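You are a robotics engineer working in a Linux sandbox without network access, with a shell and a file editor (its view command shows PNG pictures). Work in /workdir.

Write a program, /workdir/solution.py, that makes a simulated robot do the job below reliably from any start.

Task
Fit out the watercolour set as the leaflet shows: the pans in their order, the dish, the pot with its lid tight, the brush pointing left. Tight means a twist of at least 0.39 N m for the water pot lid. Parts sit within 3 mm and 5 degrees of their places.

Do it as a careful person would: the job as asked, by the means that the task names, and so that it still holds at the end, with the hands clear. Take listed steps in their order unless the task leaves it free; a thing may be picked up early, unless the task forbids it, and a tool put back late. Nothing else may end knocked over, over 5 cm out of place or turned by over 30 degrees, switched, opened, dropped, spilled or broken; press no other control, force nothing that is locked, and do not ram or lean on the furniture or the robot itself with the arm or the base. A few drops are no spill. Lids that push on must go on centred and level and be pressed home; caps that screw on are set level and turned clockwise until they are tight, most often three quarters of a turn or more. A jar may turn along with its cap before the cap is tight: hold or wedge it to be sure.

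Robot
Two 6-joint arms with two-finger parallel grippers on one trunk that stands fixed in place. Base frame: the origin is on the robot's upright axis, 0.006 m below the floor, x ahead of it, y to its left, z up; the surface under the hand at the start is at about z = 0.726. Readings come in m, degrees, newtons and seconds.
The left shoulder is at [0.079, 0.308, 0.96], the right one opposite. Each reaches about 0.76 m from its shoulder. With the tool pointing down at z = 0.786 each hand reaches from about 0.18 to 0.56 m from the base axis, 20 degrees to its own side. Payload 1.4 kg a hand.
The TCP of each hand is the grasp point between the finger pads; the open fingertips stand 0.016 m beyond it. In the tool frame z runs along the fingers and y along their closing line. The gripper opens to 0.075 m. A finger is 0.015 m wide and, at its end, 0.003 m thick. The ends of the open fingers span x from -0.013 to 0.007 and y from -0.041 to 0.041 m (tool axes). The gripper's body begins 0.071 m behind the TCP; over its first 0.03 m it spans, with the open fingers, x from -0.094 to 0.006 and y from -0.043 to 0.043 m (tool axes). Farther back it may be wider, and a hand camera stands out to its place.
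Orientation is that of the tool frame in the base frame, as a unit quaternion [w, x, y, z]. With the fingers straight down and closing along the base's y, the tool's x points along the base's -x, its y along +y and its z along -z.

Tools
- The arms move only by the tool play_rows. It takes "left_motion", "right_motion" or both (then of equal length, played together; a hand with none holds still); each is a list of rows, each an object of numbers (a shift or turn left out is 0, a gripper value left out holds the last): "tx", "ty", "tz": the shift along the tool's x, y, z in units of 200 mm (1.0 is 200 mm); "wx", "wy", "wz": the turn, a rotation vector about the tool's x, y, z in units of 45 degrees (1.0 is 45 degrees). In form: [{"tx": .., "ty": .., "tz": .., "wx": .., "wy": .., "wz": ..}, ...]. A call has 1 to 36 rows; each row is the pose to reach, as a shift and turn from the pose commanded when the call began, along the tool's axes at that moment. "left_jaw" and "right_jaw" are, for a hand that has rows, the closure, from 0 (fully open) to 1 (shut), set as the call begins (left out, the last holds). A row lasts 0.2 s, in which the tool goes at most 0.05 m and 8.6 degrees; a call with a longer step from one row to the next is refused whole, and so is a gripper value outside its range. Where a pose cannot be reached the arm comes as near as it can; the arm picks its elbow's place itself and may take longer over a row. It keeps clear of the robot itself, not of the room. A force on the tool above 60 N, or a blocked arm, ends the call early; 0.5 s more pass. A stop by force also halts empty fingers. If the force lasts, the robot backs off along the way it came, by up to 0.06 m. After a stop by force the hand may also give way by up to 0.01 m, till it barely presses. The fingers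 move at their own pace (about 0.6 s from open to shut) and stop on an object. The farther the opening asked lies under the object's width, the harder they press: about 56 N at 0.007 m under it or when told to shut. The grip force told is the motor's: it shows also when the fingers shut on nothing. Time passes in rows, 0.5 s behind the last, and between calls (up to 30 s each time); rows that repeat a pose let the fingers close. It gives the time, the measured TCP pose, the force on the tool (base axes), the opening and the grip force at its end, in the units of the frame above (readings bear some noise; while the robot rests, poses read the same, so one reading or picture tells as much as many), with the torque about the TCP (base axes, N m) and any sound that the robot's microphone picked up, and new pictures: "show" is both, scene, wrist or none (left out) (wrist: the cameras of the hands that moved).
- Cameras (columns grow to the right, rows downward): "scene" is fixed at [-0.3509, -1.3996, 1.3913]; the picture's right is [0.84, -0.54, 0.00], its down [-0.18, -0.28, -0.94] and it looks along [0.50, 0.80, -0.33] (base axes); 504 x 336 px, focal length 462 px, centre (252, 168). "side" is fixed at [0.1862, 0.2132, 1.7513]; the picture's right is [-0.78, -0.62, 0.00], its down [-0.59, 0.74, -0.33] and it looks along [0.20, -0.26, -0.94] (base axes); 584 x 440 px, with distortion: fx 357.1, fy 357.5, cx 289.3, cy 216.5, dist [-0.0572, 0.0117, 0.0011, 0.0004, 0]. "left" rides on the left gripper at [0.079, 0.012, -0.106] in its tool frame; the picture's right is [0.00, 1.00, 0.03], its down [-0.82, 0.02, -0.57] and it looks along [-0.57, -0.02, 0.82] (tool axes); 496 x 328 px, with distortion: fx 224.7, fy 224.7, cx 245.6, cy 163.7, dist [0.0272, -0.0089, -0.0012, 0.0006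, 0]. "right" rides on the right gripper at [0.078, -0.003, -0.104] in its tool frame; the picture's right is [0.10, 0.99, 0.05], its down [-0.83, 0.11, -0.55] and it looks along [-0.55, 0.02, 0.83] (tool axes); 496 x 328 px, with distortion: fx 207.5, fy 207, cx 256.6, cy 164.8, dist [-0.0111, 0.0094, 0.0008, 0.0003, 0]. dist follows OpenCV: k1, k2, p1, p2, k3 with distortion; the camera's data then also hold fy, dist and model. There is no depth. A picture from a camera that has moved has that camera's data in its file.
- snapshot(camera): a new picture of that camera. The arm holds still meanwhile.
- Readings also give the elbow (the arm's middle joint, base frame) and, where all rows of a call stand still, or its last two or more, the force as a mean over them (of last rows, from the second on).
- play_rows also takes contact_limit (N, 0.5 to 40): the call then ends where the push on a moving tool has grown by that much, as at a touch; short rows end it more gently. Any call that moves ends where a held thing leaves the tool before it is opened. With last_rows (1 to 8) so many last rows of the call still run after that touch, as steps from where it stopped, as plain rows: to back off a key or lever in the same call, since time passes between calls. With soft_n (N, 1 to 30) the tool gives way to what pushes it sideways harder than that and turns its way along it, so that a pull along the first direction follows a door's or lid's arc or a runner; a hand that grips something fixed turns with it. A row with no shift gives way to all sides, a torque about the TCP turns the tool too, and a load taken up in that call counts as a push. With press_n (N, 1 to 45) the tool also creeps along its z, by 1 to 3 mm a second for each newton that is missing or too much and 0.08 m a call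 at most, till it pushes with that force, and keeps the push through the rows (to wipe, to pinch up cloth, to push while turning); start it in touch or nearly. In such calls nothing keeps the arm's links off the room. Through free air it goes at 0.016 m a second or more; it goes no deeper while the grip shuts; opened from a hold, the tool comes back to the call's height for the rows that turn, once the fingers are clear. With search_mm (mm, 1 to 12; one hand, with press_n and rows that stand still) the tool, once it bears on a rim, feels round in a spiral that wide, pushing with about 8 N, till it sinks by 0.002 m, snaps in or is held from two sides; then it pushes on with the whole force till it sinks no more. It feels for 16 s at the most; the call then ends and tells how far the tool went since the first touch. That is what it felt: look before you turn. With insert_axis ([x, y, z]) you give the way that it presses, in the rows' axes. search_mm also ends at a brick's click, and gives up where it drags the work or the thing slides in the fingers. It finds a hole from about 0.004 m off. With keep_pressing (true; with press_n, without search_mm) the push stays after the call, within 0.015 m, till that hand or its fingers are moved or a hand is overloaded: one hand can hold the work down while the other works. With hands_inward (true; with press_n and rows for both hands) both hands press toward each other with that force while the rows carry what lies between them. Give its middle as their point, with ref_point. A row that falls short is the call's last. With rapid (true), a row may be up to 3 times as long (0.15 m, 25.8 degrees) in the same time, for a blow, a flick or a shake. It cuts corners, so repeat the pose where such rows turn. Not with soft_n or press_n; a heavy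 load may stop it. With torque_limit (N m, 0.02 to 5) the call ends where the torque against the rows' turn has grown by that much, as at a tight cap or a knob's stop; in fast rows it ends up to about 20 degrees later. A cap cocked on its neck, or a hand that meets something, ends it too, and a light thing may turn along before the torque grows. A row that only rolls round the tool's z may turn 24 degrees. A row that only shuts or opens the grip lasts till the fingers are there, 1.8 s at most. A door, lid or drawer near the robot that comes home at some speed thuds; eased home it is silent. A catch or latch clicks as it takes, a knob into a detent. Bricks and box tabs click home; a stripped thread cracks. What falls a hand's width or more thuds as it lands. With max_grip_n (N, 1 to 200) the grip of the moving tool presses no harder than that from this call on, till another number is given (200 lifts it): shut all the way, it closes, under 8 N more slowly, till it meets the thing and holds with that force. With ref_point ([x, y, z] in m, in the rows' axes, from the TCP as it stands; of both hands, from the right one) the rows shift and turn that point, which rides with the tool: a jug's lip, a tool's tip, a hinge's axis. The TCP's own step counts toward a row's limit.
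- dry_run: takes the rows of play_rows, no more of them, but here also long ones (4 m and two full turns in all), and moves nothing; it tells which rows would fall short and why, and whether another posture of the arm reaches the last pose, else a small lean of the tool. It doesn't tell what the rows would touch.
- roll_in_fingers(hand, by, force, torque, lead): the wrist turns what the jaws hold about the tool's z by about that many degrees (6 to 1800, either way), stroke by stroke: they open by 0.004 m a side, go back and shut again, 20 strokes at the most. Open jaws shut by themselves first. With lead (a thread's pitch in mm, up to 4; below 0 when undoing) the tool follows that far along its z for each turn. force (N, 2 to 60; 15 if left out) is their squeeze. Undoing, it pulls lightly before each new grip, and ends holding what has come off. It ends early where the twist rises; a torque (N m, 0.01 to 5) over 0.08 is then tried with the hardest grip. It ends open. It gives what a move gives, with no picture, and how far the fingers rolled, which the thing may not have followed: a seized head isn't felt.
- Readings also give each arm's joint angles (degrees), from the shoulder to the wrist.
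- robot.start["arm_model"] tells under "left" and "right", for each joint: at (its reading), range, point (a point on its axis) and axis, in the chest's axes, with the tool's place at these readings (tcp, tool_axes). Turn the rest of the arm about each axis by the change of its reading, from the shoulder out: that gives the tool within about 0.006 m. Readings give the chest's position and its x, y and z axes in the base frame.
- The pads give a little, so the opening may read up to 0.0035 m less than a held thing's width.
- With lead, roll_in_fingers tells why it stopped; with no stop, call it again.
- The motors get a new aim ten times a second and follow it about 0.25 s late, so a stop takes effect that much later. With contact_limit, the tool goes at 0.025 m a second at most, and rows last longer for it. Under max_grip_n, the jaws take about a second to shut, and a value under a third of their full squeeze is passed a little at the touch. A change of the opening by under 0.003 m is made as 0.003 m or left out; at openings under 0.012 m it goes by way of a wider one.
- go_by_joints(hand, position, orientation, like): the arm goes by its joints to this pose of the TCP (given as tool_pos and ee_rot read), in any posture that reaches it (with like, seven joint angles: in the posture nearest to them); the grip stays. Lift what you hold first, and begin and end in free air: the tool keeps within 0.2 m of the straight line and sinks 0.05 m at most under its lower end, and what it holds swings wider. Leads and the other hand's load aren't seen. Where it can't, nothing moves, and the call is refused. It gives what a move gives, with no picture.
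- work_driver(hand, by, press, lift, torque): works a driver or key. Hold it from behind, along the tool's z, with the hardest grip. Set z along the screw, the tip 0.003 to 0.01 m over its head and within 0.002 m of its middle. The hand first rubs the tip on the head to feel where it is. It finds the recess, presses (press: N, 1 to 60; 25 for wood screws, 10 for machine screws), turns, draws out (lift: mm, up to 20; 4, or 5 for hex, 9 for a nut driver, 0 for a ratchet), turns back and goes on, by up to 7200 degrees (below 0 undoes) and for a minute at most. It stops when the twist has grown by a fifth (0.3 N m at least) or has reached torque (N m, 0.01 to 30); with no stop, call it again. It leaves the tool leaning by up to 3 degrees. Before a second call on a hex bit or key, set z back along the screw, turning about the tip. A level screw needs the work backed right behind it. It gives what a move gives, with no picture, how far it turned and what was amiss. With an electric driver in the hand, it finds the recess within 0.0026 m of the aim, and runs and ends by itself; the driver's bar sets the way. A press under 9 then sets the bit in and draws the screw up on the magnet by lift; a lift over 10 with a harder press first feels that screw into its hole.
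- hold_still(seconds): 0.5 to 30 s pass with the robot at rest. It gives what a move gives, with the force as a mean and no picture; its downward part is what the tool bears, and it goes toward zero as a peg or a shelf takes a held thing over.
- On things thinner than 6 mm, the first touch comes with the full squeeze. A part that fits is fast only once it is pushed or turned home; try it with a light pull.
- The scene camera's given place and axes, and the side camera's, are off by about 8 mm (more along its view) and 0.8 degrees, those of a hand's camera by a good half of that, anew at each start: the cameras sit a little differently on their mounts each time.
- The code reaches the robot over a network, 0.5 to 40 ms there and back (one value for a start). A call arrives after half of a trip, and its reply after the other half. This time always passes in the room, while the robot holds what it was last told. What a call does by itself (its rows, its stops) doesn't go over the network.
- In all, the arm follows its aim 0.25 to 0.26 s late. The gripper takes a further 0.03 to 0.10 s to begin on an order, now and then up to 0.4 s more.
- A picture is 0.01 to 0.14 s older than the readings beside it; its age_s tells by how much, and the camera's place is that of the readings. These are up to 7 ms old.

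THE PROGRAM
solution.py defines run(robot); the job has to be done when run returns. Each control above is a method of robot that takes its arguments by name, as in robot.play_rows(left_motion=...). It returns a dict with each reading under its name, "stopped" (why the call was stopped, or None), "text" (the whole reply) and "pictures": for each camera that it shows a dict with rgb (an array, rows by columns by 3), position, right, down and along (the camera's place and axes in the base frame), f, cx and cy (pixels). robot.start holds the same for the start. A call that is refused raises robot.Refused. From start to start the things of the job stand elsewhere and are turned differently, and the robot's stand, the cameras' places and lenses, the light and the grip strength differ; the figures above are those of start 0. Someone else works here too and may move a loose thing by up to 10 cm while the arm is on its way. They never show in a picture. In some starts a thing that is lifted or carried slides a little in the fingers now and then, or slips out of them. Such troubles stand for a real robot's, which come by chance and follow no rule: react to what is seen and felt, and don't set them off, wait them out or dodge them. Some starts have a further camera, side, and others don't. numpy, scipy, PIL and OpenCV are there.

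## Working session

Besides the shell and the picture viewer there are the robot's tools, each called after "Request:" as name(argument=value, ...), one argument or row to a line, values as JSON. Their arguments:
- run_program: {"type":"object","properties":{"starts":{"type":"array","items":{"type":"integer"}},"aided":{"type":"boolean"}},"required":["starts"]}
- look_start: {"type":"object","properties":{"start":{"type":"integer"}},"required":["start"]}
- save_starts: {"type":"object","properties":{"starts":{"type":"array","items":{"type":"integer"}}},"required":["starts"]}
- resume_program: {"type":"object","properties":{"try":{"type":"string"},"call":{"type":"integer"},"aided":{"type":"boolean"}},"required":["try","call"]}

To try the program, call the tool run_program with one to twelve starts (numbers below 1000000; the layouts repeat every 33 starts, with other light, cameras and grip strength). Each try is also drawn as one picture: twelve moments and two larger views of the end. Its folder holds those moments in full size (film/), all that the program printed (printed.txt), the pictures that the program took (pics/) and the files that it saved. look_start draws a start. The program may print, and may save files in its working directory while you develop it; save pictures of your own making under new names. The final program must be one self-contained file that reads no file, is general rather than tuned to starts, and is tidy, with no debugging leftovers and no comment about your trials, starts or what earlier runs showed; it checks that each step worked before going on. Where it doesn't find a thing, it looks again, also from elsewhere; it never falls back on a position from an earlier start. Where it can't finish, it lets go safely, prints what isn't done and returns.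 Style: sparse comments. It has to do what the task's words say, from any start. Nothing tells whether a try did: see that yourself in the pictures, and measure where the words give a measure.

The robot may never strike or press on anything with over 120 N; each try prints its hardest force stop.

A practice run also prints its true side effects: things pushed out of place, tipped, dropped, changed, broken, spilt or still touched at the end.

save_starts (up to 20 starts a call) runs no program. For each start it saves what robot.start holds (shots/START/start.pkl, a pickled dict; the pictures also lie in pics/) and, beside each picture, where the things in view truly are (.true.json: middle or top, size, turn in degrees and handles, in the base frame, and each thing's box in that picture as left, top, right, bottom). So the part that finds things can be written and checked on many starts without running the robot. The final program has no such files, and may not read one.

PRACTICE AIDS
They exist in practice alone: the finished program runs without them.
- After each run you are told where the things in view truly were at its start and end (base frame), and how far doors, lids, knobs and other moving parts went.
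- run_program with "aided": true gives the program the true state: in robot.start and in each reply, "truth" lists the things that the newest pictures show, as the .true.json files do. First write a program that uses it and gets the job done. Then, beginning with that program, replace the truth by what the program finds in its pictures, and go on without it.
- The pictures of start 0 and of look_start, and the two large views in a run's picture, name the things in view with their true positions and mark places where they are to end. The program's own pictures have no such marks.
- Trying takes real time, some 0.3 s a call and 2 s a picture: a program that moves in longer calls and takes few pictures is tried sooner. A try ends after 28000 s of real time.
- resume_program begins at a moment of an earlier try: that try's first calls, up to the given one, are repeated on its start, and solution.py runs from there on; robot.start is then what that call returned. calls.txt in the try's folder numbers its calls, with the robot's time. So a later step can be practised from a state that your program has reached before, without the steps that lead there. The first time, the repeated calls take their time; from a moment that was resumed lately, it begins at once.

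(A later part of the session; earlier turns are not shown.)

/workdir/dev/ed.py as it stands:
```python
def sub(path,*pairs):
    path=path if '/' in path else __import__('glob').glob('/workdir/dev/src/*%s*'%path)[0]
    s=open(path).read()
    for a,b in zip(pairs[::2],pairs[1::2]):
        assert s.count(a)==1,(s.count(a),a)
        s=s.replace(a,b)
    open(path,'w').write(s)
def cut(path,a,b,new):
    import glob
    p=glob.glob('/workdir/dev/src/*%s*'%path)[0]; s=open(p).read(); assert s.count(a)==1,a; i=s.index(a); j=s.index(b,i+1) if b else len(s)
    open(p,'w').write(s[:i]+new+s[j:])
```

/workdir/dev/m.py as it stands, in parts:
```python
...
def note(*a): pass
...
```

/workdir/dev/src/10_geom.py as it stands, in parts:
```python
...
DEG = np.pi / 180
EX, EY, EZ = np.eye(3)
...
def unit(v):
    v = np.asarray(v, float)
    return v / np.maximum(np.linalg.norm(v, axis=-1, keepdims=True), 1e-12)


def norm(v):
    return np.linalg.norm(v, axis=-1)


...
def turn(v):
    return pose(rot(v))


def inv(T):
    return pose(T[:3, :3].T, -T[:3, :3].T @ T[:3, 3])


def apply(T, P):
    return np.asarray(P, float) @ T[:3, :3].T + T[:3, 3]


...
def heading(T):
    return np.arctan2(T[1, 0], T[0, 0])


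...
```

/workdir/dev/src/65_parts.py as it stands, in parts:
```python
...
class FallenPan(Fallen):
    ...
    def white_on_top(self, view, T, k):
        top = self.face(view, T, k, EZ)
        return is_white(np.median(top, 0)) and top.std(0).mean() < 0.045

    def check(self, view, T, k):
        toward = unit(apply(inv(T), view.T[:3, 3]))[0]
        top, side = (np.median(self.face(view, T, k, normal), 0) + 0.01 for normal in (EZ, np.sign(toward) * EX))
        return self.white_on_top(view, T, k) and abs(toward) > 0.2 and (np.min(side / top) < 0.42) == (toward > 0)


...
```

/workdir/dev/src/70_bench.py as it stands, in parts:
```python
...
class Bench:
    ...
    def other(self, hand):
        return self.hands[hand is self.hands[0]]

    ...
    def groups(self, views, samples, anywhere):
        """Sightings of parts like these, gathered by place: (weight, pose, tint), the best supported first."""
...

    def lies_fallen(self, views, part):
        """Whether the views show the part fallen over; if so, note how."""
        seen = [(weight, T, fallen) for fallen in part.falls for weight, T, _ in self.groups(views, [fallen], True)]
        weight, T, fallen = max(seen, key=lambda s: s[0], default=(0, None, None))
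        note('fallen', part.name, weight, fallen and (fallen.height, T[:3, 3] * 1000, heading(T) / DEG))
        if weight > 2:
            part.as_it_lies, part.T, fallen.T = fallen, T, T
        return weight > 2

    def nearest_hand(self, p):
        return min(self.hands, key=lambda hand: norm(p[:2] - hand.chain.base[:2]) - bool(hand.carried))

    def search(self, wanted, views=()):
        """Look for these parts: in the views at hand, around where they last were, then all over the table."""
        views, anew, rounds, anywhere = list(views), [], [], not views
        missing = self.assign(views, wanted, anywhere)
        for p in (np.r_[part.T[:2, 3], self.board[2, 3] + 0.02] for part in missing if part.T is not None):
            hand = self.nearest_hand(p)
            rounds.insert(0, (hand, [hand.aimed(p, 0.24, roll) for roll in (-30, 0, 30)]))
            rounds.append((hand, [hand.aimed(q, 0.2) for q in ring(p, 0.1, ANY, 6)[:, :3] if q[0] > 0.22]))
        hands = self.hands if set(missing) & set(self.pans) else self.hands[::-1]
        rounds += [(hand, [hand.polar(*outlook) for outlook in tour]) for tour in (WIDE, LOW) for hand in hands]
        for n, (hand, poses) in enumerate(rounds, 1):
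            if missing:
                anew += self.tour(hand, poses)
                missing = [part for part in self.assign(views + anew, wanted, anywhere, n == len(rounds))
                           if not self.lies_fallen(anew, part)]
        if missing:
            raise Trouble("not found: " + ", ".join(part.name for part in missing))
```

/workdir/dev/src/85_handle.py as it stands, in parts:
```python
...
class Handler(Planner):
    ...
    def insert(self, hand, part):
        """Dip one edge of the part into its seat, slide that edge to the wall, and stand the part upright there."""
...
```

```bash
cd /workdir/dev; cat src/80_plan.py; cat tp.py; cat /tmp/t10.py; cat tplan.py; cat dbg.py
```

```text
# ---------------------------------------------------------------- choosing grips

HAND_OVER = 1.5  # what it costs to put a part down on the way and take it anew


class Planner(Bench):
    def effort(self, hand, tool, opening, boxes, care):
        """How awkward it is to work with the tool in this pose; infinite if it can't be done."""
        room = hand.room(tool, opening)
        if room < -0.5 * DEG:
            return np.inf
        body = hand.body(opening)
        boxes = [box for box in boxes if norm(box[0][:3, 3] - tool[:3, 3]) < norm(box[1]) + 0.24]
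        free = clearance(apply(tool, body), boxes, 0.05 * norm((body - TIP) * [1, 0, 1]))
        if free < -5 * MM:
            return np.inf
        sight = np.arccos(unit(tool[:3, :3] @ (hand.mount[:3, 3] - TIP))[2])
        hidden = clearance(apply(tool, np.linspace(hand.mount[:3, 3], TIP, 12)[:-3]), boxes) < 5 * MM
        cramped = room < (2 + 3 * care) * DEG or free < -1.5 * MM
        return (max(1 - room / (14 * DEG), 0) ** 2 + 0.4 * max(1 - free / (1.5 * MM), 0) ** 2
                + (care * max(sight - 50 * DEG, 0) / (20 * DEG)) ** 2 + 3 * hidden + 6 * cramped)

    def easiest(self, hand, part, grip, T, care=0.5):
        """The least effort, and the tool pose for it, with which the hand holds the part at T."""
        boxes = self.boxes(part, *hand.carried)
        opening = grip.opening if care < 1 else grip.width + 4 * MM
        tools = [T @ S @ grip.T for S in part.turns()]
        return min(((self.effort(hand, tool, opening, boxes, care), tool) for tool in tools), key=lambda e: e[0])

    def target(self, part):
        """Where the part is let go over its seat."""
        return self.holder @ part.seat(self.k, -part.sunk(self.k))

    def free_spots(self, part):
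        """Poses in which the part stands level and clear of all else, each with its cost."""
        boxes = self.boxes(part)[2:]
        radius = norm(part.half) * self.k if part.period else part.half[0] * self.k
        for x, y in itertools.product(np.arange(-0.275, 0.1, 0.03), np.arange(-0.27, 0.34, 0.03)):
            p = apply(self.board, (x, y, 0))
            p[2] = self.ground(p) + part.height * self.k
            free = clearance(p - EZ * (part.height - 10) * self.k, boxes) - radius
            if abs(self.on_board(p)) > radius + 0.012 and free > 0.018 and p[0] > 0.25:
                yield shift(p), 0.3 * max(1 - free / 0.05, 0)

    def stopover(self, part, holds):
        """The cheapest spot to stand the part on that suits all these pairs of hand and grip."""
        def handy(spot):
            return spot[1] + sum(20 * (norm(spot[0][:2, 3] - hand.chain.base[:2]) - 0.36
                                       - 0.2 * np.sin(slope(grip.T))) ** 2 for hand, grip in holds)

        best = np.inf, None
        for n, (spot, cost) in enumerate(sorted(self.free_spots(part), key=handy)):
            if n >= 8 and best[1] is not None:
                break
            for yaw in np.arange(0, part.period or 0.1, 22.5 * DEG):
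                total, T = cost, spot @ turn(EZ * yaw)
                for hand, grip in holds:
                    total += self.easiest(hand, part, grip, T)[0] if total < best[0] else 0
                best = min(best, (total, T), key=lambda b: b[0])
        return best

    def ways_home(self, part):
        """All pairs of hand and grip, and what it costs to seat the part with each, or to turn a fallen one up."""
        holds = [(hand, grip) for hand in self.hands for grip in part.grips(self.k)]
        if part is not part.upright:
            return holds, np.array([norm(part.T[:3, 3] - hand.chain.base) if grip.neat else np.inf for hand, grip in holds])
        return holds, np.array([self.easiest(hand, part, grip, self.target(part), 1)[0] + grip.cost / 2
                                if grip.neat else np.inf for hand, grip in holds])

    def plan(self, part):
        """Hand, grip and tool pose for taking the part, and a spot to stand it on if it can't go straight home."""
        holds, put = self.ways_home(part)
        takes = [self.easiest(hand, part, grip, part.T) for hand, grip in holds]
        take = np.array([takes[i][0] + grip.cost / 2 + 0.4 * part.failed_holds.count(i) for i, (_, grip) in enumerate(holds)])
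        i = np.argmin(take + put)
        best = take[i] + put[i], i, None
        for i, j in itertools.product(np.argsort(take)[:3], np.argsort(put)[:3]):
            if take[i] + put[j] + HAND_OVER < best[0] - (0.6 if best[2] is not None else 0):
                cost, spot = self.stopover(part, [holds[i], holds[j]])
                best = min(best, (take[i] + put[j] + HAND_OVER + cost / 2, i, spot), key=lambda b: b[0])
        cost, i, spot = best
        if cost == np.inf:
            raise Trouble("no way to bring the %s to its place" % part.name)
        note('plan', part.name, cost, take[i], put[i], put.min(), holds[i][0].name, 'pitch', 180 - slope(holds[i][1].T) / DEG, 'width', holds[i][1].width * 1000, spot is not None and spot[:3, 3] * 1000)
        part.last_hold = i
        return *holds[i], takes[i][1], spot
from m import *
import m, os
CASES=[(1,75,'pot'),(6,75,'pot'),(14,73,'pot'),(15,79,'pot'),(17,75,'pot'),(1,98,0),(13,111,0),(1,122,0),(6,94,0),(6,113,0),(13,91,0),(14,128,0)]
def case(n):
    f='/tmp/sv/tip%d.pkl'%n; s,i,_=CASES[n]; run='024_start%d'%s
    if not os.path.exists(f):
        st,L=recs(run); name=re.search(r'#%d DROP (pot|\w+ pan)'%i,open(rundir(run)+'/notes.txt').read())[1]
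        x=next(x for x in L[i::-1] if 'follow' in x); pickle.dump((st,L[i:i+5],name,x['k'],x['follow'][0]),open(f,'wb'))
    st,L,name,k,fo=pickle.load(open(f,'rb'))
    class R: start=st
    b=Job(R); b.k,b.board,b.holder=k,fo['board'],fo['holder']; V=[]
    for r in L:
        v=mkview(st,r); v.hand=b.hands[r['hand']=='right']; v.found={}; v.hand.white=v.white; v.hand.play=lambda *a:0; V.append(v)
    t=[t for r in L for t in r['reply'].get('truth',[]) if t['name']==name.replace('pot','water pot').replace(' pan',' paint pan')][-1]
    return b,V,[p for p in b.parts if p.name==name][0],t
if __name__=='__main__':
    o=[]
    for n in range(12):
        b,V,p,t=case(n); print(p.name,t['centre'],t['yaw'],t['tilt'],end='; ')
        o.append(np.vstack([label(zoom(v.rgb,v.project(np.array(t['centre'])),48,1.5),n) for v in V[1:]]))
    save('a',np.hstack(o))
import sys,time; sys.path.insert(0,'/workdir/dev')
from tp import *
o=[]
for n in range(12):
    b,V,p,t=case(n); V=V[:3]; c=np.array(t['centre']); t0=time.time(); p.T=shift(c)
    G=lambda S:[(round(float(g[0]),1),int(norm(g[1][:2,3]-c[:2])*1000),int(heading(g[1])/DEG)) for g in b.groups(V,S,True) if g[0]>0.3 and (S[0] in p.falls or norm(g[1][:2,3]-c[:2])<0.03 and not is_white(g[2]))]
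    print(n,t['tilt'],t['yaw'],'up',G(b.pan_samples if p in b.pans else [p]),[G([f]) for f in p.falls],'%.0fs'%(time.time()-t0)); col=[]
    for v in V:
        mk=[]
        for f,cl in zip(p.falls,((255,0,0),(0,0,255),(255,0,255))):
            for x in v.found[f]: mk+=[(drawn(v,f.outline(apply(inv(x.T),v.T[:3,3]),b.k),x.T)[0][::3],cl),(v.project(apply(x.T,np.outer(np.arange(0,.03,.002),EX))),cl)]
        col.append(label(zoom(v.rgb,v.project(c),48,1.5,mk),n))
    o.append(np.vstack(col))
save('a',np.hstack(o))
from m import *
import m,time
def truebench(s):
    class R: start=load(s)
    b=Planner(R); T=truth(s); b.k=k=scale_of(s)*MM
    t=T['watercolour work board']; b.board=pose(rot(EZ*(t['yaw']+90)*DEG),(*t['centre'][:2],t['foot_top_z'][0]+8.8*k))
    t=T['walnut paint holder']; b.holder=pose(rot(EZ*t['yaw']*DEG),np.array(t['centre'])+EZ*3.7*k)
    for i,p in enumerate(b.parts):
        t=T[{'dish':'mixing dish','pot':'water pot','lid':'water pot lid','brush':'red paint brush'}.get(p.name) or p.paint+' paint pan']
        p.T=pose(rot(EZ*t['yaw']*DEG),np.array(t['centre'])+EZ*t['size'][2]/2*(p is not b.brush))
        if i<8: p.rim=pocket_middle(i)
    return b
if __name__=='__main__':
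  for s in range(int(sys.argv[1]),int(sys.argv[2])):
    b=truebench(s); t0=time.time(); out=[]
    def nt(*a): out.append('%s%d%s:%.1f%s'%(a[6][0],round(a[8]),'n' if 20<a[10]<30 else '',a[2],'>' if a[11] is not False else ' '))
    m.note=nt
    for p in b.parts:
        try:
            for _ in range(3):
                h,g,tool,spot=b.plan(p)
                if spot is None: break
                p.T=spot
        except Trouble: out.append('FAIL-%s '%p.name)
        p.T=b.holder@p.seat(b.k)
    print(s,''.join(out),'%.0fs'%(time.time()-t0),flush=True)


# ---- development only
import pickle as _pickle, time as _time, traceback as _tb
np.set_printoptions(precision=2, suppress=True, linewidth=200)
_LOG, _TXT = [], []
U = np.array([MM] * 3 + [DEG] * 3)
def note(*a):
    _TXT.append('#%d ' % (len(_LOG) - 1) + ' '.join(' '.join(('%.3g' % x if isinstance(x, float) else str(x)).split()) for x in a))
_look = Hand.look
def _look2(self):
    v = _look(self)
    v.rec = dict(png=cv2.imencode('.png', v.rgb)[1], hand=self.name, reading=v.reading, gap=v.gap, T=v.T, tool=v.tool, fits=[],
                 reply={k: x for k, x in self.reply.items() if k not in ('pictures', 'text')}, cmd=self.command)
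    _LOG.append(v.rec)
    return v
Hand.look = _look2
_fit = fit_pose
def fit_pose(view, shape, T, *a, **k):
    f = _fit(view, shape, T, *a, **k)
    if hasattr(view, 'rec'):
        uv, _, seen = drawn(view, shape(apply(inv(f.T), view.T[:3, 3])), f.T)
        view.rec['fits'].append((uv[seen].astype(np.float32), f.support, f.T, T))
    return f
_follow = Handler.follow
def _follow2(self, view, part, *a, **k):
    f = dict(name=part.name, prior=part.T, holder=self.holder, board=self.board, args=(a, k), T=part.T)
    view.rec.setdefault('follow', []).append(f); view.rec['k'] = self.k
    out = _follow(self, view, part, *a, **k); f['T'] = part.T
    return out
Handler.follow = _follow2
class _Spy:
    def __init__(s, r): s._r = r; s.n = 0; s.truth = []
    def __getattr__(s, n):
        a = getattr(s._r, n)
        if n in ('start', 'Refused'): return a
        def call(**k):
            r = a(**k); s.n += 1
            if r.get('truth'): s.truth = r['truth']
            extra = [l for l in r['text'].split('\n') if not l.startswith(('left_', 'right_', 'time', 'chest', 'taken', 'left joints', 'right joints', 'truth', 'stops so far', 'stopped in'))]
            if r['stopped'] or extra: note('CALL', s.n, n, r['stopped'], ' | '.join(extra)[:400])
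            return r
        return call
_run = run
def run(robot):
    t = _time.time()
    try: _run(_Spy(robot))
    except Exception: note(_tb.format_exc()); print(_tb.format_exc()[-600:])
    note('real time', _time.time() - t, 'cpu', _time.process_time())
    _pickle.dump([dict(robot.start)] + _LOG, open('log.pkl', 'wb'))
    open('notes.txt', 'w').write('\n'.join(_TXT) + '\n')
def st(tag, hand):
    hand.look()
    T = {t['name']: t for t in getattr(hand.robot, 'truth', [])}; r = hand.reply; o = 'left' if hand.name == 'right' else 'right'
    g = lambda n: (T[n]['centre'], T[n]['yaw'], T[n]['tilt']) if n in T else (0, 0, 0)
    p, l = g('water pot'), g('water pot lid')
    note('ST', tag, 'Mz', float(np.dot(r[hand.name + '_ft_torque'], (hand.reading @ list(hand.carried.values())[0])[:3, 2])), 'F', r[hand.name + '_contact_force'], r[o + '_contact_force'], r[o + '_ft_torque'][2], 'lag', gap_between(hand.command, hand.reading)[5] / DEG, 'pot', p[1:], 'rel', (l[1] - p[1]) % 360, 'call', hand.robot.n)
```

```bash
cd /workdir/dev; cat src/50_detect.py
```

```text
# ---------------------------------------------------------------- finding things

TABLE_X, TABLE_Y = np.arange(0.05, 0.9, 6 * MM), np.arange(-0.7, 0.7, 6 * MM)


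def redness(image):
    return np.log((image[..., 0] + 8) / (image[..., 1] + 8))


def refine_holder(view, T, k, shape):
    """Pull the outline onto the picture from far off, then try the inner edges both ways round."""
    def outline(eye):
        model = holder_shape(eye, k)
        model = model[(model[:, 12] == 21) | (model[:, 12] == 20) & ~model[:, 9:12].any(1)]
        model[:, 9:12] = (0.55, -1.0, 0.0)
        return model

    loose = spread(30, 5)
    T = fit_pose(view, outline, T, loose / 4, reaches=(14, 10, 7, 5)).T
    fits = [fit_pose(view, shape, T @ turn(EZ * a), loose, 8 * MM, reaches=(4, 3, 3, 2, 1.5)) for a in (0, np.pi)]
    return max(fits, key=lambda fit: fit.support)


def whole_holder(fit, seats=(8, 9)):
    """The empty round seats have to agree, or the fit could be a pocket off."""
    if fit.support < 0.68 or fit.count < 150:
        return False
    model, _, error, trust = fit.data
    return all(np.sum((model[:, 12] == seat) & (np.abs(error) < 0.9) & (trust > 0.3)) >= 12 for seat in seats)


def find_slabs(evidence, z, half, least=0.22):
    """Poses of a rectangle that covers the evidence, one for each direction, the best first."""
    cell = TABLE_X[1] - TABLE_X[0]
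    n = int(norm(half) / cell) + 6
    X, Y = np.meshgrid(*[np.arange(-n, n + 1) * cell] * 2)
    found = []
    for a in np.arange(-90, 90, 4) * DEG:
        out = np.maximum(np.abs(X * np.cos(a) + Y * np.sin(a)) - half[0], np.abs(Y * np.cos(a) - X * np.sin(a)) - half[1])
        kernel = (out < 0) - 1.0 * ((out > 8 * MM) & (out < 32 * MM))
        score = cv2.filter2D(evidence.astype(np.float32), -1, kernel.astype(np.float32), borderType=cv2.BORDER_CONSTANT)
        i, j = np.unravel_index(score.argmax(), score.shape)
        found.append((score[i, j] / np.abs(kernel).sum(), pose(rot(EZ * a), (TABLE_X[j], TABLE_Y[i], z))))
    return [T for score, T in sorted(found, key=lambda f: -f[0]) if score > least]


def find_holder(view, z, k, shape, seats):
    image, valid = view.plan(shift(0, 0, z), TABLE_X, TABLE_Y)
    if valid.sum() < 500:
        return None
    red, light = redness(image), image.mean(2)
    pale = np.median(red[valid & (light >= np.percentile(light[valid], 92))])
    brown = np.clip((red - np.clip(pale, -0.05, 0.12) - 0.11) / 0.08, -1, 1) * valid
    fits = (refine_holder(view, T, k, shape) for T in find_slabs(brown, z, np.array([HOLDER_X, HOLDER_Y]) * k)[:3])
    return next((fit for fit in fits if whole_holder(fit, seats)), None)


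def find_board(views, z, k):
    """It is warmer and lighter than the table around it."""
    votes, count = 0, 0
    for view in views:
        image, valid = view.plan(shift(0, 0, z), TABLE_X, TABLE_Y)
        warm = (redness(image) + 0.4 * np.log(image[..., 0] + 8)) * valid
        around = cv2.blur(warm, (15, 15)) / (cv2.blur(valid * 1.0, (15, 15)) + 1e-6)
        votes, count = votes + valid * np.tanh((warm - around) / 0.1), count + valid
    return next(iter(find_slabs(votes / (count + 1), z, np.array([BOARD_X, BOARD_Y]) * k, 0.1)), None)


def board_rays(view, board, k):
    """A few lines of sight (camera axes) that graze the board's edges, each with its edge sample."""
    fit = fit_pose(view, lambda eye: board_shape(eye, k), board, np.r_[[6 * MM] * 3, [0.6 * DEG] * 3],
                   reaches=(12, 8, 5, 3, 2))
    if fit.count < 15:
        return []
    model, target, error, trust = fit.data
    out = []
    for inward in (EX, -EX, EY, -EY):
        good = np.flatnonzero((model[:, 6:9] @ inward > 0.5) & (np.abs(error) < 0.6) & (trust > 0.6))
        for i in good[[1, -2]] if len(good) > 9 else ():
            out.append((view.rays(target[i]) @ view.T[:3, :3], model[i, :3] / k, model[i, 3:6]))
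    return out


def spots(view, model, plane, xs, ys, yaws, least, count):
    """The best places of a flat edge model in the picture laid onto a plane."""
    image, valid = view.plan(plane, xs, ys)
    change, cell = model[0, 9:12], xs[1] - xs[0]
    grey = cv2.GaussianBlur(image @ change.astype(np.float32), (0, 0), 0.7)
    level = cv2.blur(image.mean(2), (7, 7)) + 30
    gx, gy = [cv2.Sobel(grey, cv2.CV_32F, *d) / 8 / level * valid for d in ((1, 0), (0, 1))]
    size = np.sqrt(gx * gx + gy * gy + 0.012 ** 2)
    pad = int(norm(model[:, :2]).max() / cell) + 2
    maps = [np.pad(cv2.dilate(np.maximum((gx * float(np.cos(a)) + gy * float(np.sin(a))) / size, 0) ** 4, None), pad)
            for a in np.arange(24) * 15 * DEG]
    rows = model[::max(1, len(model) // 32)]
    best, best_yaw = np.zeros((2,) + grey.shape, np.float32)
    for yaw in yaws:
        R, score = rot(EZ * yaw), np.zeros_like(best)
        for row in rows:
            x, y = np.rint(R[:2] @ row[:3] / cell).astype(int) + pad
            normal = R @ row[6:9] * np.sign(row[9:12] @ change)
            score += maps[round(np.arctan2(normal[1], normal[0]) / (15 * DEG)) % 24][y:y + len(ys), x:x + len(xs)]
        best_yaw[score > best] = yaw
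        best = np.maximum(best, score)
    peaks = np.argwhere((best >= cv2.dilate(best, np.ones((15, 15)))) & (best > least * len(rows)))
    return [plane @ pose(rot(EZ * best_yaw[i, j]), (xs[j], ys[i], 0))
            for i, j in sorted(peaks, key=lambda p: -best[tuple(p)])[:count]]


def colours_at(view, T, points):
    uv = view.project(apply(T, points[:, :3]))
    return view.sample(uv)[view.sees(uv) | (view.sees(uv).sum() < 9)]


def looks_like_pan(view, T, k):
    paint = colours_at(view, T, rectangle((0, 0, 0), 6, 13, ANY, 3) * k)
    rim = colours_at(view, T, rectangle((0, 0, 0), PAN_X - 0.5, PAN_Y - 0.5, ANY, 3) * k).min(1)
    return paint.std(0).mean() < 0.05 * view.white and np.percentile(rim, 65) > 0.5 * view.white


def looks_like_dish(view, T, k):
    glaze = colours_at(view, T, np.vstack([ring((0, 0, 0), r, ANY, 16) for r in (6, 15, 24)]) * k)
    return np.percentile(glaze.min(1), 15) > 0.4 * view.white and np.median(glaze.min(1) / glaze.max(1)) > 0.74


def is_white(tint):
    return tint.min() > max(0.76 * tint.max(), 0.55)


def is_teal(red, green, blue):
    return min(green, blue) > 1.25 * red + 4 and 0.65 < (blue + 3) / (green + 3) < 1.5


def looks_like_pot(view, T, k):
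    return is_teal(*np.median(colours_at(view, T, np.vstack([ring((0, 0, z), 10, ANY, 16) for z in (0, -20)]) * k), 0))


def looks_like_lid(view, T, k):
    top = colours_at(view, T, np.vstack([ring((0, 0, 0), r, ANY, 16) for r in (6, 15)]) * k)
    return top.std(0).mean() < 0.05 * view.white and np.ptp(top.mean(0)) < 0.3 * top.mean() + 6


def looks_like_brush(view, T, k):
    handle, hair = [colours_at(view, T, line(a * EX, b * EX, EY, ANY, 1.5) * k) for a, b in ((-28, 80), (-84, -68))]
    hair = np.median(hair, 0)
    return np.percentile(redness(handle), 20) > max(0.25, redness(hair)) and hair.mean() < 0.55 * view.white


PAINTS = {"yellow": (1.0, 0.92, 0.38), "orange": (0.98, 0.62, 0.3), "red": (0.88, 0.22, 0.24),
          "purple": (0.6, 0.28, 0.74), "blue": (0.22, 0.4, 0.82), "green": (0.3, 0.7, 0.35),
          "brown": (0.58, 0.34, 0.23), "black": (0.25, 0.25, 0.25)}


def paint_costs(tints):
    """How unlike each paint (rows) each of the tints (columns) is. A tint is a colour divided by white."""
    def features(c):
        chroma = c - c.mean(1, keepdims=True)
        return np.hstack([chroma / (norm(chroma)[:, None] + 0.08), c])
    return norm(features(np.array(list(PAINTS.values())))[:, None] - features(np.array(tints))) ** 2


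def tint_of(view, T, k):
    paint = np.median(colours_at(view, T, rectangle((0, 0, 0), 6, 13, ANY, 3) * k), 0)
    return paint / view.hand.white


def sightings(view, part, ground, k, possible):
    """Fits of all that looks like this part, standing on ground of about that height."""
    middle = view.on_plane((view.c[0], 0.4 * view.h), ground + max(part.height, 12) * k)
    span = np.arange(-180, 181) * np.clip(norm(middle - view.T[:3, 3]) / 200, 0.8 * MM, 1.6 * MM)
    flat = part.outline(EZ, k)
    yaws = np.arange(0, part.period, 3.5 / max(part.half)) if part.period else [0.0]
    found = []
    for T in spots(view, flat[flat[:, 12] == 0], shift(middle), span, span, yaws, 0.45, part.tries):
        if not possible(view, T[:3, 3]):
            continue
        fits = [fit_pose(view, lambda eye: part.outline(eye, k), start, spread(8, np.array([7, 7, 10])),
                         max(max(part.half) / 4, part.vague) * k) for start in part.guesses(view, T, k)]
        fit = max((fit for fit in fits if part.check(view, fit.T, k)), key=lambda fit: fit.count, default=Fit(T))
        whole = min(len(flat), len(part.outline(apply(inv(fit.T), view.T[:3, 3]), k)))
        if fit.count > 0.62 * whole and fit.support > 0.72 and fit.least > part.plain:
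            found.append(fit)
    return found


def read_panel(view, sheet):
    """The tints of the eight pans in the leaflet's view from above, left to right, if the picture shows it."""
    xs, ys = np.arange(-0.3, 0.42, 2.5 * MM), np.arange(-0.03, 0.3, 2.5 * MM)
    for k in (0.36 * MM, 0.33 * MM, 0.39 * MM):
        frame = scaled(rectangle((0, 0, 0), HOLDER_X, HOLDER_Y, DARKER, 9, 0, 6), k)
        for T in spots(view, frame, sheet, xs, ys, np.array([-4, 0, 4]) * DEG, 0.55, 4):
            fit = fit_pose(view, lambda eye: frame, T, np.r_[[20 * MM] * 3, [8 * DEG] * 3], reaches=(5, 3, 2, 1.5))
            pans = np.array([pocket_middle(i) for i in range(8)])
            uv = view.project(apply(fit.T, np.vstack([pans, [(*DISH_SEAT, 0), (*POT_SEAT, 0), (0, 0, 0)]]) * k))
            light = view.sample(uv).mean(1)
            if fit.count > 0.8 * len(frame) and view.sees(uv).all() and light[8] > 1.6 * max(light[9:]):
                return np.mean([colours_at(view, fit.T, (pans + y * EY) * k) for y in (-8, 0, 8)], 0) / light[8]
    return None
```

```bash
cd /workdir/dev; time python3 /tmp/t10.py 2>&1 | cut -c1-220
```

```text
0 90 -24.0 up [] [[(4.3, 11, -111)]] 3s
1 90 -79.0 up [] [[(1.4, 2, 10)]] 3s
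2 90 -62.0 up [] [[(2.6, 2, -152)]] 3s
3 76 129.0 up [] [[(1.6, 15, -21)]] 3s
4 91 112.0 up [] [[(3.7, 14, -161)]] 3s
5 180 35.0 up [] [[], [(5.4, 8, 35)], []] 12s
6 180 43.0 up [] [[], [(4.4, 6, 42)], []] 12s
7 79 104.0 up [] [[(0.8, 8, -30)], [(3.8, 164, 35)], []] 11s
8 90 -174.0 up [] [[(1.0, 3, -96)], [], []] 11s
9 90 -28.0 up [] [[], [], []] 11s
10 90 173.0 up [] [[(2.6, 8, -41)], [], []] 11s
11 90 -164.0 up [] [[], [], [(0.4, 5, -70)]] 11s
real	1m35.434s
user	1m33.231s
sys	0m2.375s
```

View /workdir/dev/a.png

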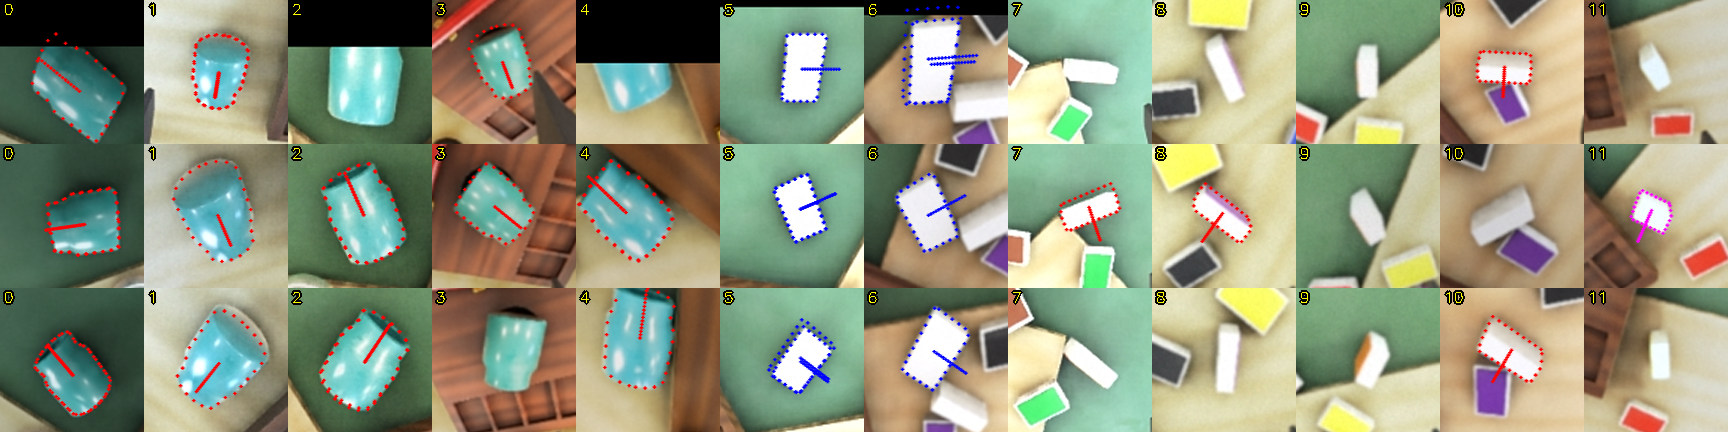

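```bash
cd /workdir/dev; cat src/60_hand.py; cat ed.py
```

```text
# ---------------------------------------------------------------- hands

OPEN = 0.075
ROW_UNITS = np.repeat([0.2, 45 * DEG], 3)
# How far an arm's errors may go: trunk turn, joint zeros, sag, tool turn, base shift, stretch of the workspace.
ERROR_SPREAD = np.r_[np.r_[[1.8] * 3, 1.8, 1.2, 1.2, 3, 1.6, 1.6, 0.3, 0.5, 2, 1.5, [0.2] * 3] * DEG,
                     [4 * MM] * 3, [0.4 * MM] * 9]
# Friction makes each joint trail its command by its drag. After a run-up it is known to which side.
DRAG = np.array([0.03, 0.22, 0.13, 0.53, 0.43, 0.53]) * DEG
RUN_UP = np.array([-0.1, 1.05, 0.3, -1.35, -1.3, -1.45]) * DEG


class Trouble(Exception):
    """A step didn't work out."""


class Hand:
    """One arm. Poses are true poses: the readings corrected by the errors learnt from the pictures."""

    def __init__(self, robot, name):
        self.robot, self.name, self.reply = robot, name, robot.start
        chest = pose(np.array(robot.start["chest axes"], float).T, robot.start["chest position"])
        self.chain = Chain(robot.start["arm_model"][name], chest)
        self.side = np.sign(self.chain.base[1])
        self.errors, self.lead = np.zeros(len(ERROR_SPREAD)), np.zeros(6)
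        self.command, self.aim, self.sense = self.reading, self.reading, np.zeros(6)
        self.mount = self.told_mount = inv(self.reading) @ View(robot.start["pictures"][name]).T
        self.carried, self.white = {}, 230.0
        self.trunk = [(shift(0, 0, self.chain.base[2] - 0.095), np.array([0.16, 0.44, 0.036]), False),
                      (shift(self.chain.base), np.array([0.068, 0.068, 0.13]), True)]
        self.home = self.polar(30, 0.25, 0.97, 0)

    @property
    def reading(self):
        return pose(from_quaternion(self.reply[self.name + "_ee_rot"]), self.reply[self.name + "_tool_pos"])

    @property
    def gap(self):
        return self.reply[self.name + "_finger_gap"]

    @property
    def T(self):
        return self.true(self.reading)

    def error_basis(self, read):
        q = self.chain.solve(read)[0]
        _, joints, axes = self.chain.walk(q)
        about = lambda axes, points: np.hstack([np.cross(axes, read[:3, 3] - points), axes]).T
        J = about(axes, joints)
        lever = np.sum(np.cross(EZ, apply(read, [-0.02, 0, -0.1]) - joints) * axes, 1) / 0.1
        place = (read[:3, 3] - [0.4, 0.15 * self.side, 0.8]) / 0.1
        return np.hstack([about(np.eye(3), self.chain.base * EZ), J, (J * lever)[:, 1:5],
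                          about(read[:3, :3].T, read[:3, 3]), np.eye(6, 3), np.kron(np.eye(6, 3), place)])

    def true(self, read):
        return nudge(read, self.error_basis(read) @ self.errors)

    def read(self, T):
        read = T
        for _ in range(3):
            read = nudge(T, -self.error_basis(read) @ self.errors)
        return read

    def spare(self, read, gap):
        """How much nearer to the trunk the hand may come."""
        return clearance(apply(read, self.body(gap)), self.trunk, 0.012)

    def room(self, T, gap=OPEN):
        """The room (radians) to the nearest limit, be it a joint's or the trunk."""
        rough = self.chain.solve(T)[1]
        if rough < -0.5:
            return rough
        read = self.read(T)
        return min(self.chain.solve(read)[1], 10 * self.spare(read, gap))

    def bearing(self, p):
        return np.arctan2(p[1] - self.chain.base[1], p[0] - self.chain.base[0])

    def facing(self, p, pitch=0.0, roll=0.0):
        """The tool at p, pointing down, leaning outward by pitch and rolled about its own axis."""
        return pose(rot(EZ * self.bearing(p)) @ rot(-EY * pitch) @ rot(EZ * roll) @ DOWN, p)

    def polar(self, bearing, radius, z, pitch):
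        """A pose by its bearing (degrees, outward of straight ahead) and distance from the arm's base."""
        x, y, _ = self.chain.base + radius * rot(EZ * bearing * DEG * self.side)[:, 0]
        return self.facing((x, y, z), pitch * DEG)

    def aimed(self, target, distance, roll=0, pitch=0):
        """A pose from which the camera sees the target clear of the fingers, or None."""
        back = shift(-self.mount[:3, 3] - distance * unit([-0.3, 0, 0.95]))
        for more in (*range(0, 50, 5), *range(-5, -50, -5)):
            T = self.facing(target, (pitch + more) * DEG, roll * DEG) @ back
            eye = (T @ self.mount)[:2, 3]
            clear = eye[0] > 0.16 and norm(eye - self.chain.base[:2]) > 0.13 and T[2, 3] > target[2] + 0.06
            if clear and self.room(T) > 5 * DEG:
                return T
        return None

    def raised(self, T, by):
        """T lifted, and drawn in as far as the reach demands."""
        inward = -rot(EZ * self.bearing(T[:3, 3]))[:, 0]
        read = self.read(shift(EZ * by) @ T)
        reached = (back for back in np.arange(0, 0.3, 2 * MM) if self.chain.solve(shift(inward * back) @ read)[1] > DEG)
        return shift(EZ * by + inward * next(reached, 0)) @ T

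    def play(self, reads, opening=None, **options):
        """Command these readings, one a row, swerving ahead of the trunk where need be."""
        gap, swerves = max(self.gap, opening or 0), [shift(x, 0, 0) for x in np.arange(0, 0.04, 2 * MM)]
        reads = [next((S @ read for S in swerves if self.spare(S @ read, gap) > 0), read) for read in reads]
        reads = [row for a, b in zip([self.command] + reads, reads) for row in self.between(a, b, 0.04, 8.3 * DEG)]
        if opening is not None:
            options[self.name + "_jaw"] = float(np.clip(1 - opening / OPEN, 0, 1))
        for first in range(0, len(reads), 36):
            steps = [np.round(gap_between(np.eye(4), inv(self.command) @ read) / ROW_UNITS, 3)
                     for read in reads[first:first + 36]]
            rows = [dict(zip(("tx", "ty", "tz", "wx", "wy", "wz"), step.tolist())) for step in steps]
            self.reply = self.robot.play_rows(**{self.name + "_motion": rows}, **options)
            self.command = self.command @ nudge(np.eye(4), steps[-1] * ROW_UNITS)
            short = "out of reach" in self.reply["text"]
            astray = norm(gap_between(self.command, self.reading)[:3]) > (0.02 if short else 0.035)
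            why = self.reply["stopped"] or astray and "it fell short"
            if why or short:
                self.settle()
            if why:
                raise Trouble("%s hand: %s" % (self.name, why))

    def settle(self):
        """After a move that was cut short, make the commanded pose a known one again."""
        self.command, like = self.reading, np.zeros(7)
        like[self.chain.used] = self.chain.solve(self.command)[0] / DEG
        with contextlib.suppress(self.robot.Refused):
            self.reply = self.robot.go_by_joints(hand=self.name, position=self.command[:3, 3].tolist(),
                                                 orientation=to_quaternion(self.command).tolist(), like=like.tolist())

    def between(self, A, B, pace, rate=7.5 * DEG):
        d = gap_between(A, B)
        n = int(max(1, np.ceil(norm(d[:3]) / pace), np.ceil(norm(d[3:]) / rate)))
        return [nudge(A, d * (i + 1) / n) for i in range(n)]

    def arc(self, start, goal):
        """Rows from one reading to another by way of the joints, with the height changing evenly."""
        q0, q1 = self.chain.solve(start)[0], self.chain.solve(goal)[0]
        path = []
        for t in np.linspace(0, 1, 81)[1:-1]:
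            A = self.chain.walk(q0 + (q1 - q0) * t)[0]
            level = shift(0, 0, start[2, 3] + (goal[2, 3] - start[2, 3]) * t - A[2, 3]) @ A
            path.append(level if self.chain.solve(level)[1] > 0 else A)
        path.append(goal)
        rows = [start]
        for here, ahead in zip(path, path[1:] + [None]):
            d = None if ahead is None else gap_between(rows[-1], ahead)
            if d is None or norm(d[:3]) > 0.03 or norm(d[3:]) > 7.5 * DEG:
                rows += self.between(rows[-1], here, 0.035)
        return rows

    def step(self, d, pace=0.006, **options):
        """Shift the command by d."""
        goal = self.chain.nearest(self.read(self.raised(shift(d) @ self.true(self.command), 0)))
        self.play(self.between(self.command, goal, pace) + [goal], **options)

    def command_for(self, T, more=0):
        return self.chain.nearest(self.read(nudge(T, self.lead)), DRAG * self.sense + more)

    def move(self, T, **options):
        """Go exactly to a pose nearby, in free air."""
        self.aim, self.sense = T, np.sign(RUN_UP)
        above, goal = self.command_for(T, -RUN_UP), self.command_for(T)
        rows = self.between(self.command, above, 7 * MM, 3 * DEG) + [above] + self.between(above, goal, 2 * MM) + [goal]
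        self.play(rows, **options)
        most = spread(2.5, 0.8)
        note('miss', gap_between(self.T, T) / U, 'lead', self.lead / U, 'trail', (self.chain.solve(self.command)[0] - self.chain.solve(self.reading)[0]) / DEG)
        self.lead = np.clip(self.lead + 0.35 * np.clip(gap_between(self.T, T), -most, most), -most, most)

    def creep(self, T, **options):
        """Go straight on from an exact move, slowly enough for a touch."""
        turning = self.chain.solve(self.read(T))[0] - self.chain.solve(self.read(self.aim))[0]
        self.sense = np.where(np.abs(turning) > 0.1 * DEG, np.sign(turning), self.sense)
        path, self.aim = self.between(self.aim, T, 0.9 * MM, 1.2 * DEG), T
        self.play([self.command_for(A) for A in path + [T]], **options)

    def set_jaw(self, opening, rows=3, **options):
        self.play([self.command] * rows, opening, **options)

    def look(self):
        """A picture taken at rest."""
        for _ in range(3):
            view = View(self.robot.snapshot(camera=self.name)["pictures"][self.name])
            if norm(gap_between(view.T, self.reading @ self.told_mount)[:3]) < 0.4 * MM:
                break
            self.play([self.command] * 2)
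        view.hand, view.reading, view.gap = self, self.reading, self.gap
        view.eye, view.grazing, view.found = None, [], {}
        return self.locate(view)

    @functools.lru_cache(64)
    def body(self, gap):
        """Points on fingers, gripper, wrist and camera, in the tool's frame."""
        points = []
        for z in (16, 13, 9, 4, -2, -9, -17, -26, -35, -44, -53, -64):
            thick = np.interp(-z, -FINGER_OUTER[:, 2], FINGER_OUTER[:, 1])
            back = np.interp(-z, -FINGER_INNER[1:, 2], FINGER_INNER[1:, 0])
            across = [side * (gap / 2 / MM + t) for side in (-1, 1) for t in (0, thick)]
            points += itertools.product(np.linspace(back, 6.5, 4), across, [z])
        points += itertools.product(np.linspace(-94, 8, 5), np.linspace(-48, 48, 5), (-66, -100))
        points += itertools.product((-80, -8), (-38, 38), (-140, -195))
        camera = apply(self.told_mount, np.array(list(itertools.product((-20, -7, 7, 20), (-9, 9), (-18, 0)))) * MM)
        return np.vstack([np.array(points) * MM, camera])

    def locate(self, view):
        view.tool = self.true(view.reading)
        view.T = view.tool @ self.mount
        view.free[:] = 1
        blank_gripper(view, view.tool, view.gap + 6 * MM * bool(self.carried))
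        return view

    def learn_mount(self, views):
        """Find how the camera sits from the fingers' outline, which stays sharp in the mean of the views."""
        view = View(dict(self.robot.start["pictures"][self.name], rgb=np.mean([v.rgb for v in views], 0)))
        view.T = self.mount
        model = finger_shape(np.mean([v.gap for v in views]))
        moves = np.array(list(itertools.product(np.arange(-12, 13) * MM, repeat=3)))
        T = shift(moves[sweep(view, model, np.eye(4), moves).argmax()])
        fit = fit_pose(view, lambda eye: model, T, np.r_[[4 * MM] * 3, [0.3 * DEG] * 3])
        if fit.support > 0.7:
            self.mount = inv(fit.T) @ self.mount
        self.white = np.median([v.white for v in views])


def learn_errors(hands, views, holder, board, k):
    """Fit both arms' errors, the poses of holder and board and the set's scale to what the views saw of them."""
    views = [view for view in views if view.eye is not None or view.grazing]
    bases = [view.hand.error_basis(view.reading) * ERROR_SPREAD for view in views]
    units = np.r_[[MM] * 3, [DEG] * 3]
    level = 0.1 * DEG if slope(holder) < 1.3 * DEG and any(view.grazing for view in views) else 2 * DEG

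    def unpack(x):
        return (nudge(holder, x[:6] * units), nudge(board, np.r_[x[6:9], 0, 0, x[9]] * units), MM * (1 + x[10] / 100),
                dict(zip(hands, x[11:].reshape(len(hands), -1))))

    def misfit(x):
        H, B, scale, errors = unpack(x)
        one_trunk = (errors[hands[0]] - errors[hands[1]])[:3] * 6
        out = [x[11:], one_trunk, [x[10] / 3], x[6:10] / 50, H[:2, 2] / level]
        for view, basis in zip(views, bases):
            tool = nudge(view.reading, basis @ errors[view.hand])
            if view.eye is not None:
                d = gap_between(tool, H @ pose(view.eye, view.eye[:3, 3] * scale) @ inv(view.hand.mount))
                d /= units * np.repeat([0.9, 0.2], 3) * max(1, norm(view.eye[:3, 3]) / 250) ** 2
                out.append(d / (1 + d @ d / 25) ** 0.4)
            if view.grazing:
                rays, points, tangents = map(np.array, zip(*view.grazing))
                C = inv(B) @ tool @ view.hand.mount
                sight = points * scale - C[:3, 3]
                d = np.sum(unit(np.cross(rays @ C[:3, :3].T, tangents)) * unit(sight), 1) / 0.005
                out.append(d / (1 + d * d / 6) ** 0.4)
        return np.concatenate(out)

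    x = np.concatenate([np.zeros(10), [(k / MM - 1) * 100]] + [hand.errors / ERROR_SPREAD for hand in hands])
    holder, board, k, errors = unpack(least_squares(misfit, x, max_nfev=15, ftol=1e-3).x)
    for hand in hands:
        hand.errors = errors[hand] * ERROR_SPREAD
    return holder, board, k
def sub(path,*pairs):
    path=path if '/' in path else __import__('glob').glob('/workdir/dev/src/*%s*'%path)[0]
    s=open(path).read()
    for a,b in zip(pairs[::2],pairs[1::2]):
        assert s.count(a)==1,(s.count(a),a)
        s=s.replace(a,b)
    open(path,'w').write(s)
def cut(path,a,b,new):
    import glob
    p=glob.glob('/workdir/dev/src/*%s*'%path)[0]; s=open(p).read(); assert s.count(a)==1,a; i=s.index(a); j=s.index(b,i+1) if b else len(s)
    open(p,'w').write(s[:i]+new+s[j:])
```

```bash
cd /workdir/dev; cp -r src /tmp/src_bak7; cat > /tmp/e1.py <<'E'
import sys; sys.path.insert(0,'/workdir/dev')
from ed import *
sub('65_','''        return self.white_on_top(view, T, k) and abs(toward) > 0.2 and (np.min(side / top) < 0.42) == (toward > 0)
''','''        painted = np.min(side / top) < max(0.42, 0.8 * np.max(side / top))
        return self.white_on_top(view, T, k) and painted == (toward > 0)
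''')
cut('70_','    def lies_fallen(','    def nearest_hand','''    def lies_fallen(self, views, part):
        """Whether the views show the part fallen over; if so, note how. The view most from its side tells which way round."""
        others = [other.T[:2, 3] for other in self.parts if other is not part and other.T is not None]
        seen = [(weight, T, fallen) for fallen in part.falls for weight, T, _ in self.groups(views, [fallen], True)
                if all(norm(T[:2, 3] - p) > 0.012 for p in others)]
        weight, T, fallen = max(seen, key=lambda s: s[0], default=(0, None, None))
        note('fallen', part.name, weight, fallen and (fallen.height, T[:3, 3] * 1000, heading(T) / DEG))
        if weight < 1.5:
            return False
        ways = [fit.T[:3, 0] * unit(apply(inv(fit.T), view.T[:3, 3]))[0] ** 4
                for view in views for fit in view.found[fallen] if norm(fit.T[:2, 3] - T[:2, 3]) < 0.024]
        part.as_it_lies = fallen
        part.T = fallen.T = T @ turn(EZ * np.pi * (sum(way @ T[:3, 0] for way in ways) < 0))
        return True

''')
sub('70_','for roll in (-30, 0, 30)]))','for roll in (-60, -20, 20, 60)]))')
E
python3 /tmp/e1.py; sed -i "s/^    for v in V:/    ok=b.lies_fallen(V,p); print('   ->',ok,ok and (p.falls.index(p.as_it_lies),int(heading(p.T)\/DEG)))\n    for v in V:/" /tmp/t10.py; python3 /tmp/t10.py 2>&1 | cut -c1-220
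```

```text
0 90 -24.0 up [] [[(4.3, 11, -111)]] 3s
   -> True (0, -111)
1 90 -79.0 up [] [[(1.4, 2, 10)]] 3s
   -> False False
2 90 -62.0 up [] [[(2.6, 2, -152)]] 3s
   -> True (0, -152)
3 76 129.0 up [] [[(1.6, 15, -21)]] 3s
   -> True (0, -21)
4 91 112.0 up [] [[(3.7, 14, -161)]] 3s
   -> True (0, -161)
5 180 35.0 up [] [[], [(5.4, 8, 35)], []] 11s
   -> True (1, 35)
6 180 43.0 up [] [[], [(4.4, 6, 42)], []] 12s
   -> True (1, 42)
7 79 104.0 up [] [[(2.0, 10, -30)], [(3.8, 164, 35)], []] 11s
   -> True (1, 35)
8 90 -174.0 up [] [[(1.5, 2, 84)], [], []] 12s
   -> False False
9 90 -28.0 up [] [[], [], [(4.7, 1, -118)]] 12s
   -> True (2, -118)
10 90 173.0 up [] [[(2.6, 8, -41)], [], []] 12s
   -> True (0, -41)
11 90 -164.0 up [] [[], [], [(2.9, 5, -75)]] 12s
   -> True (2, -75)
```

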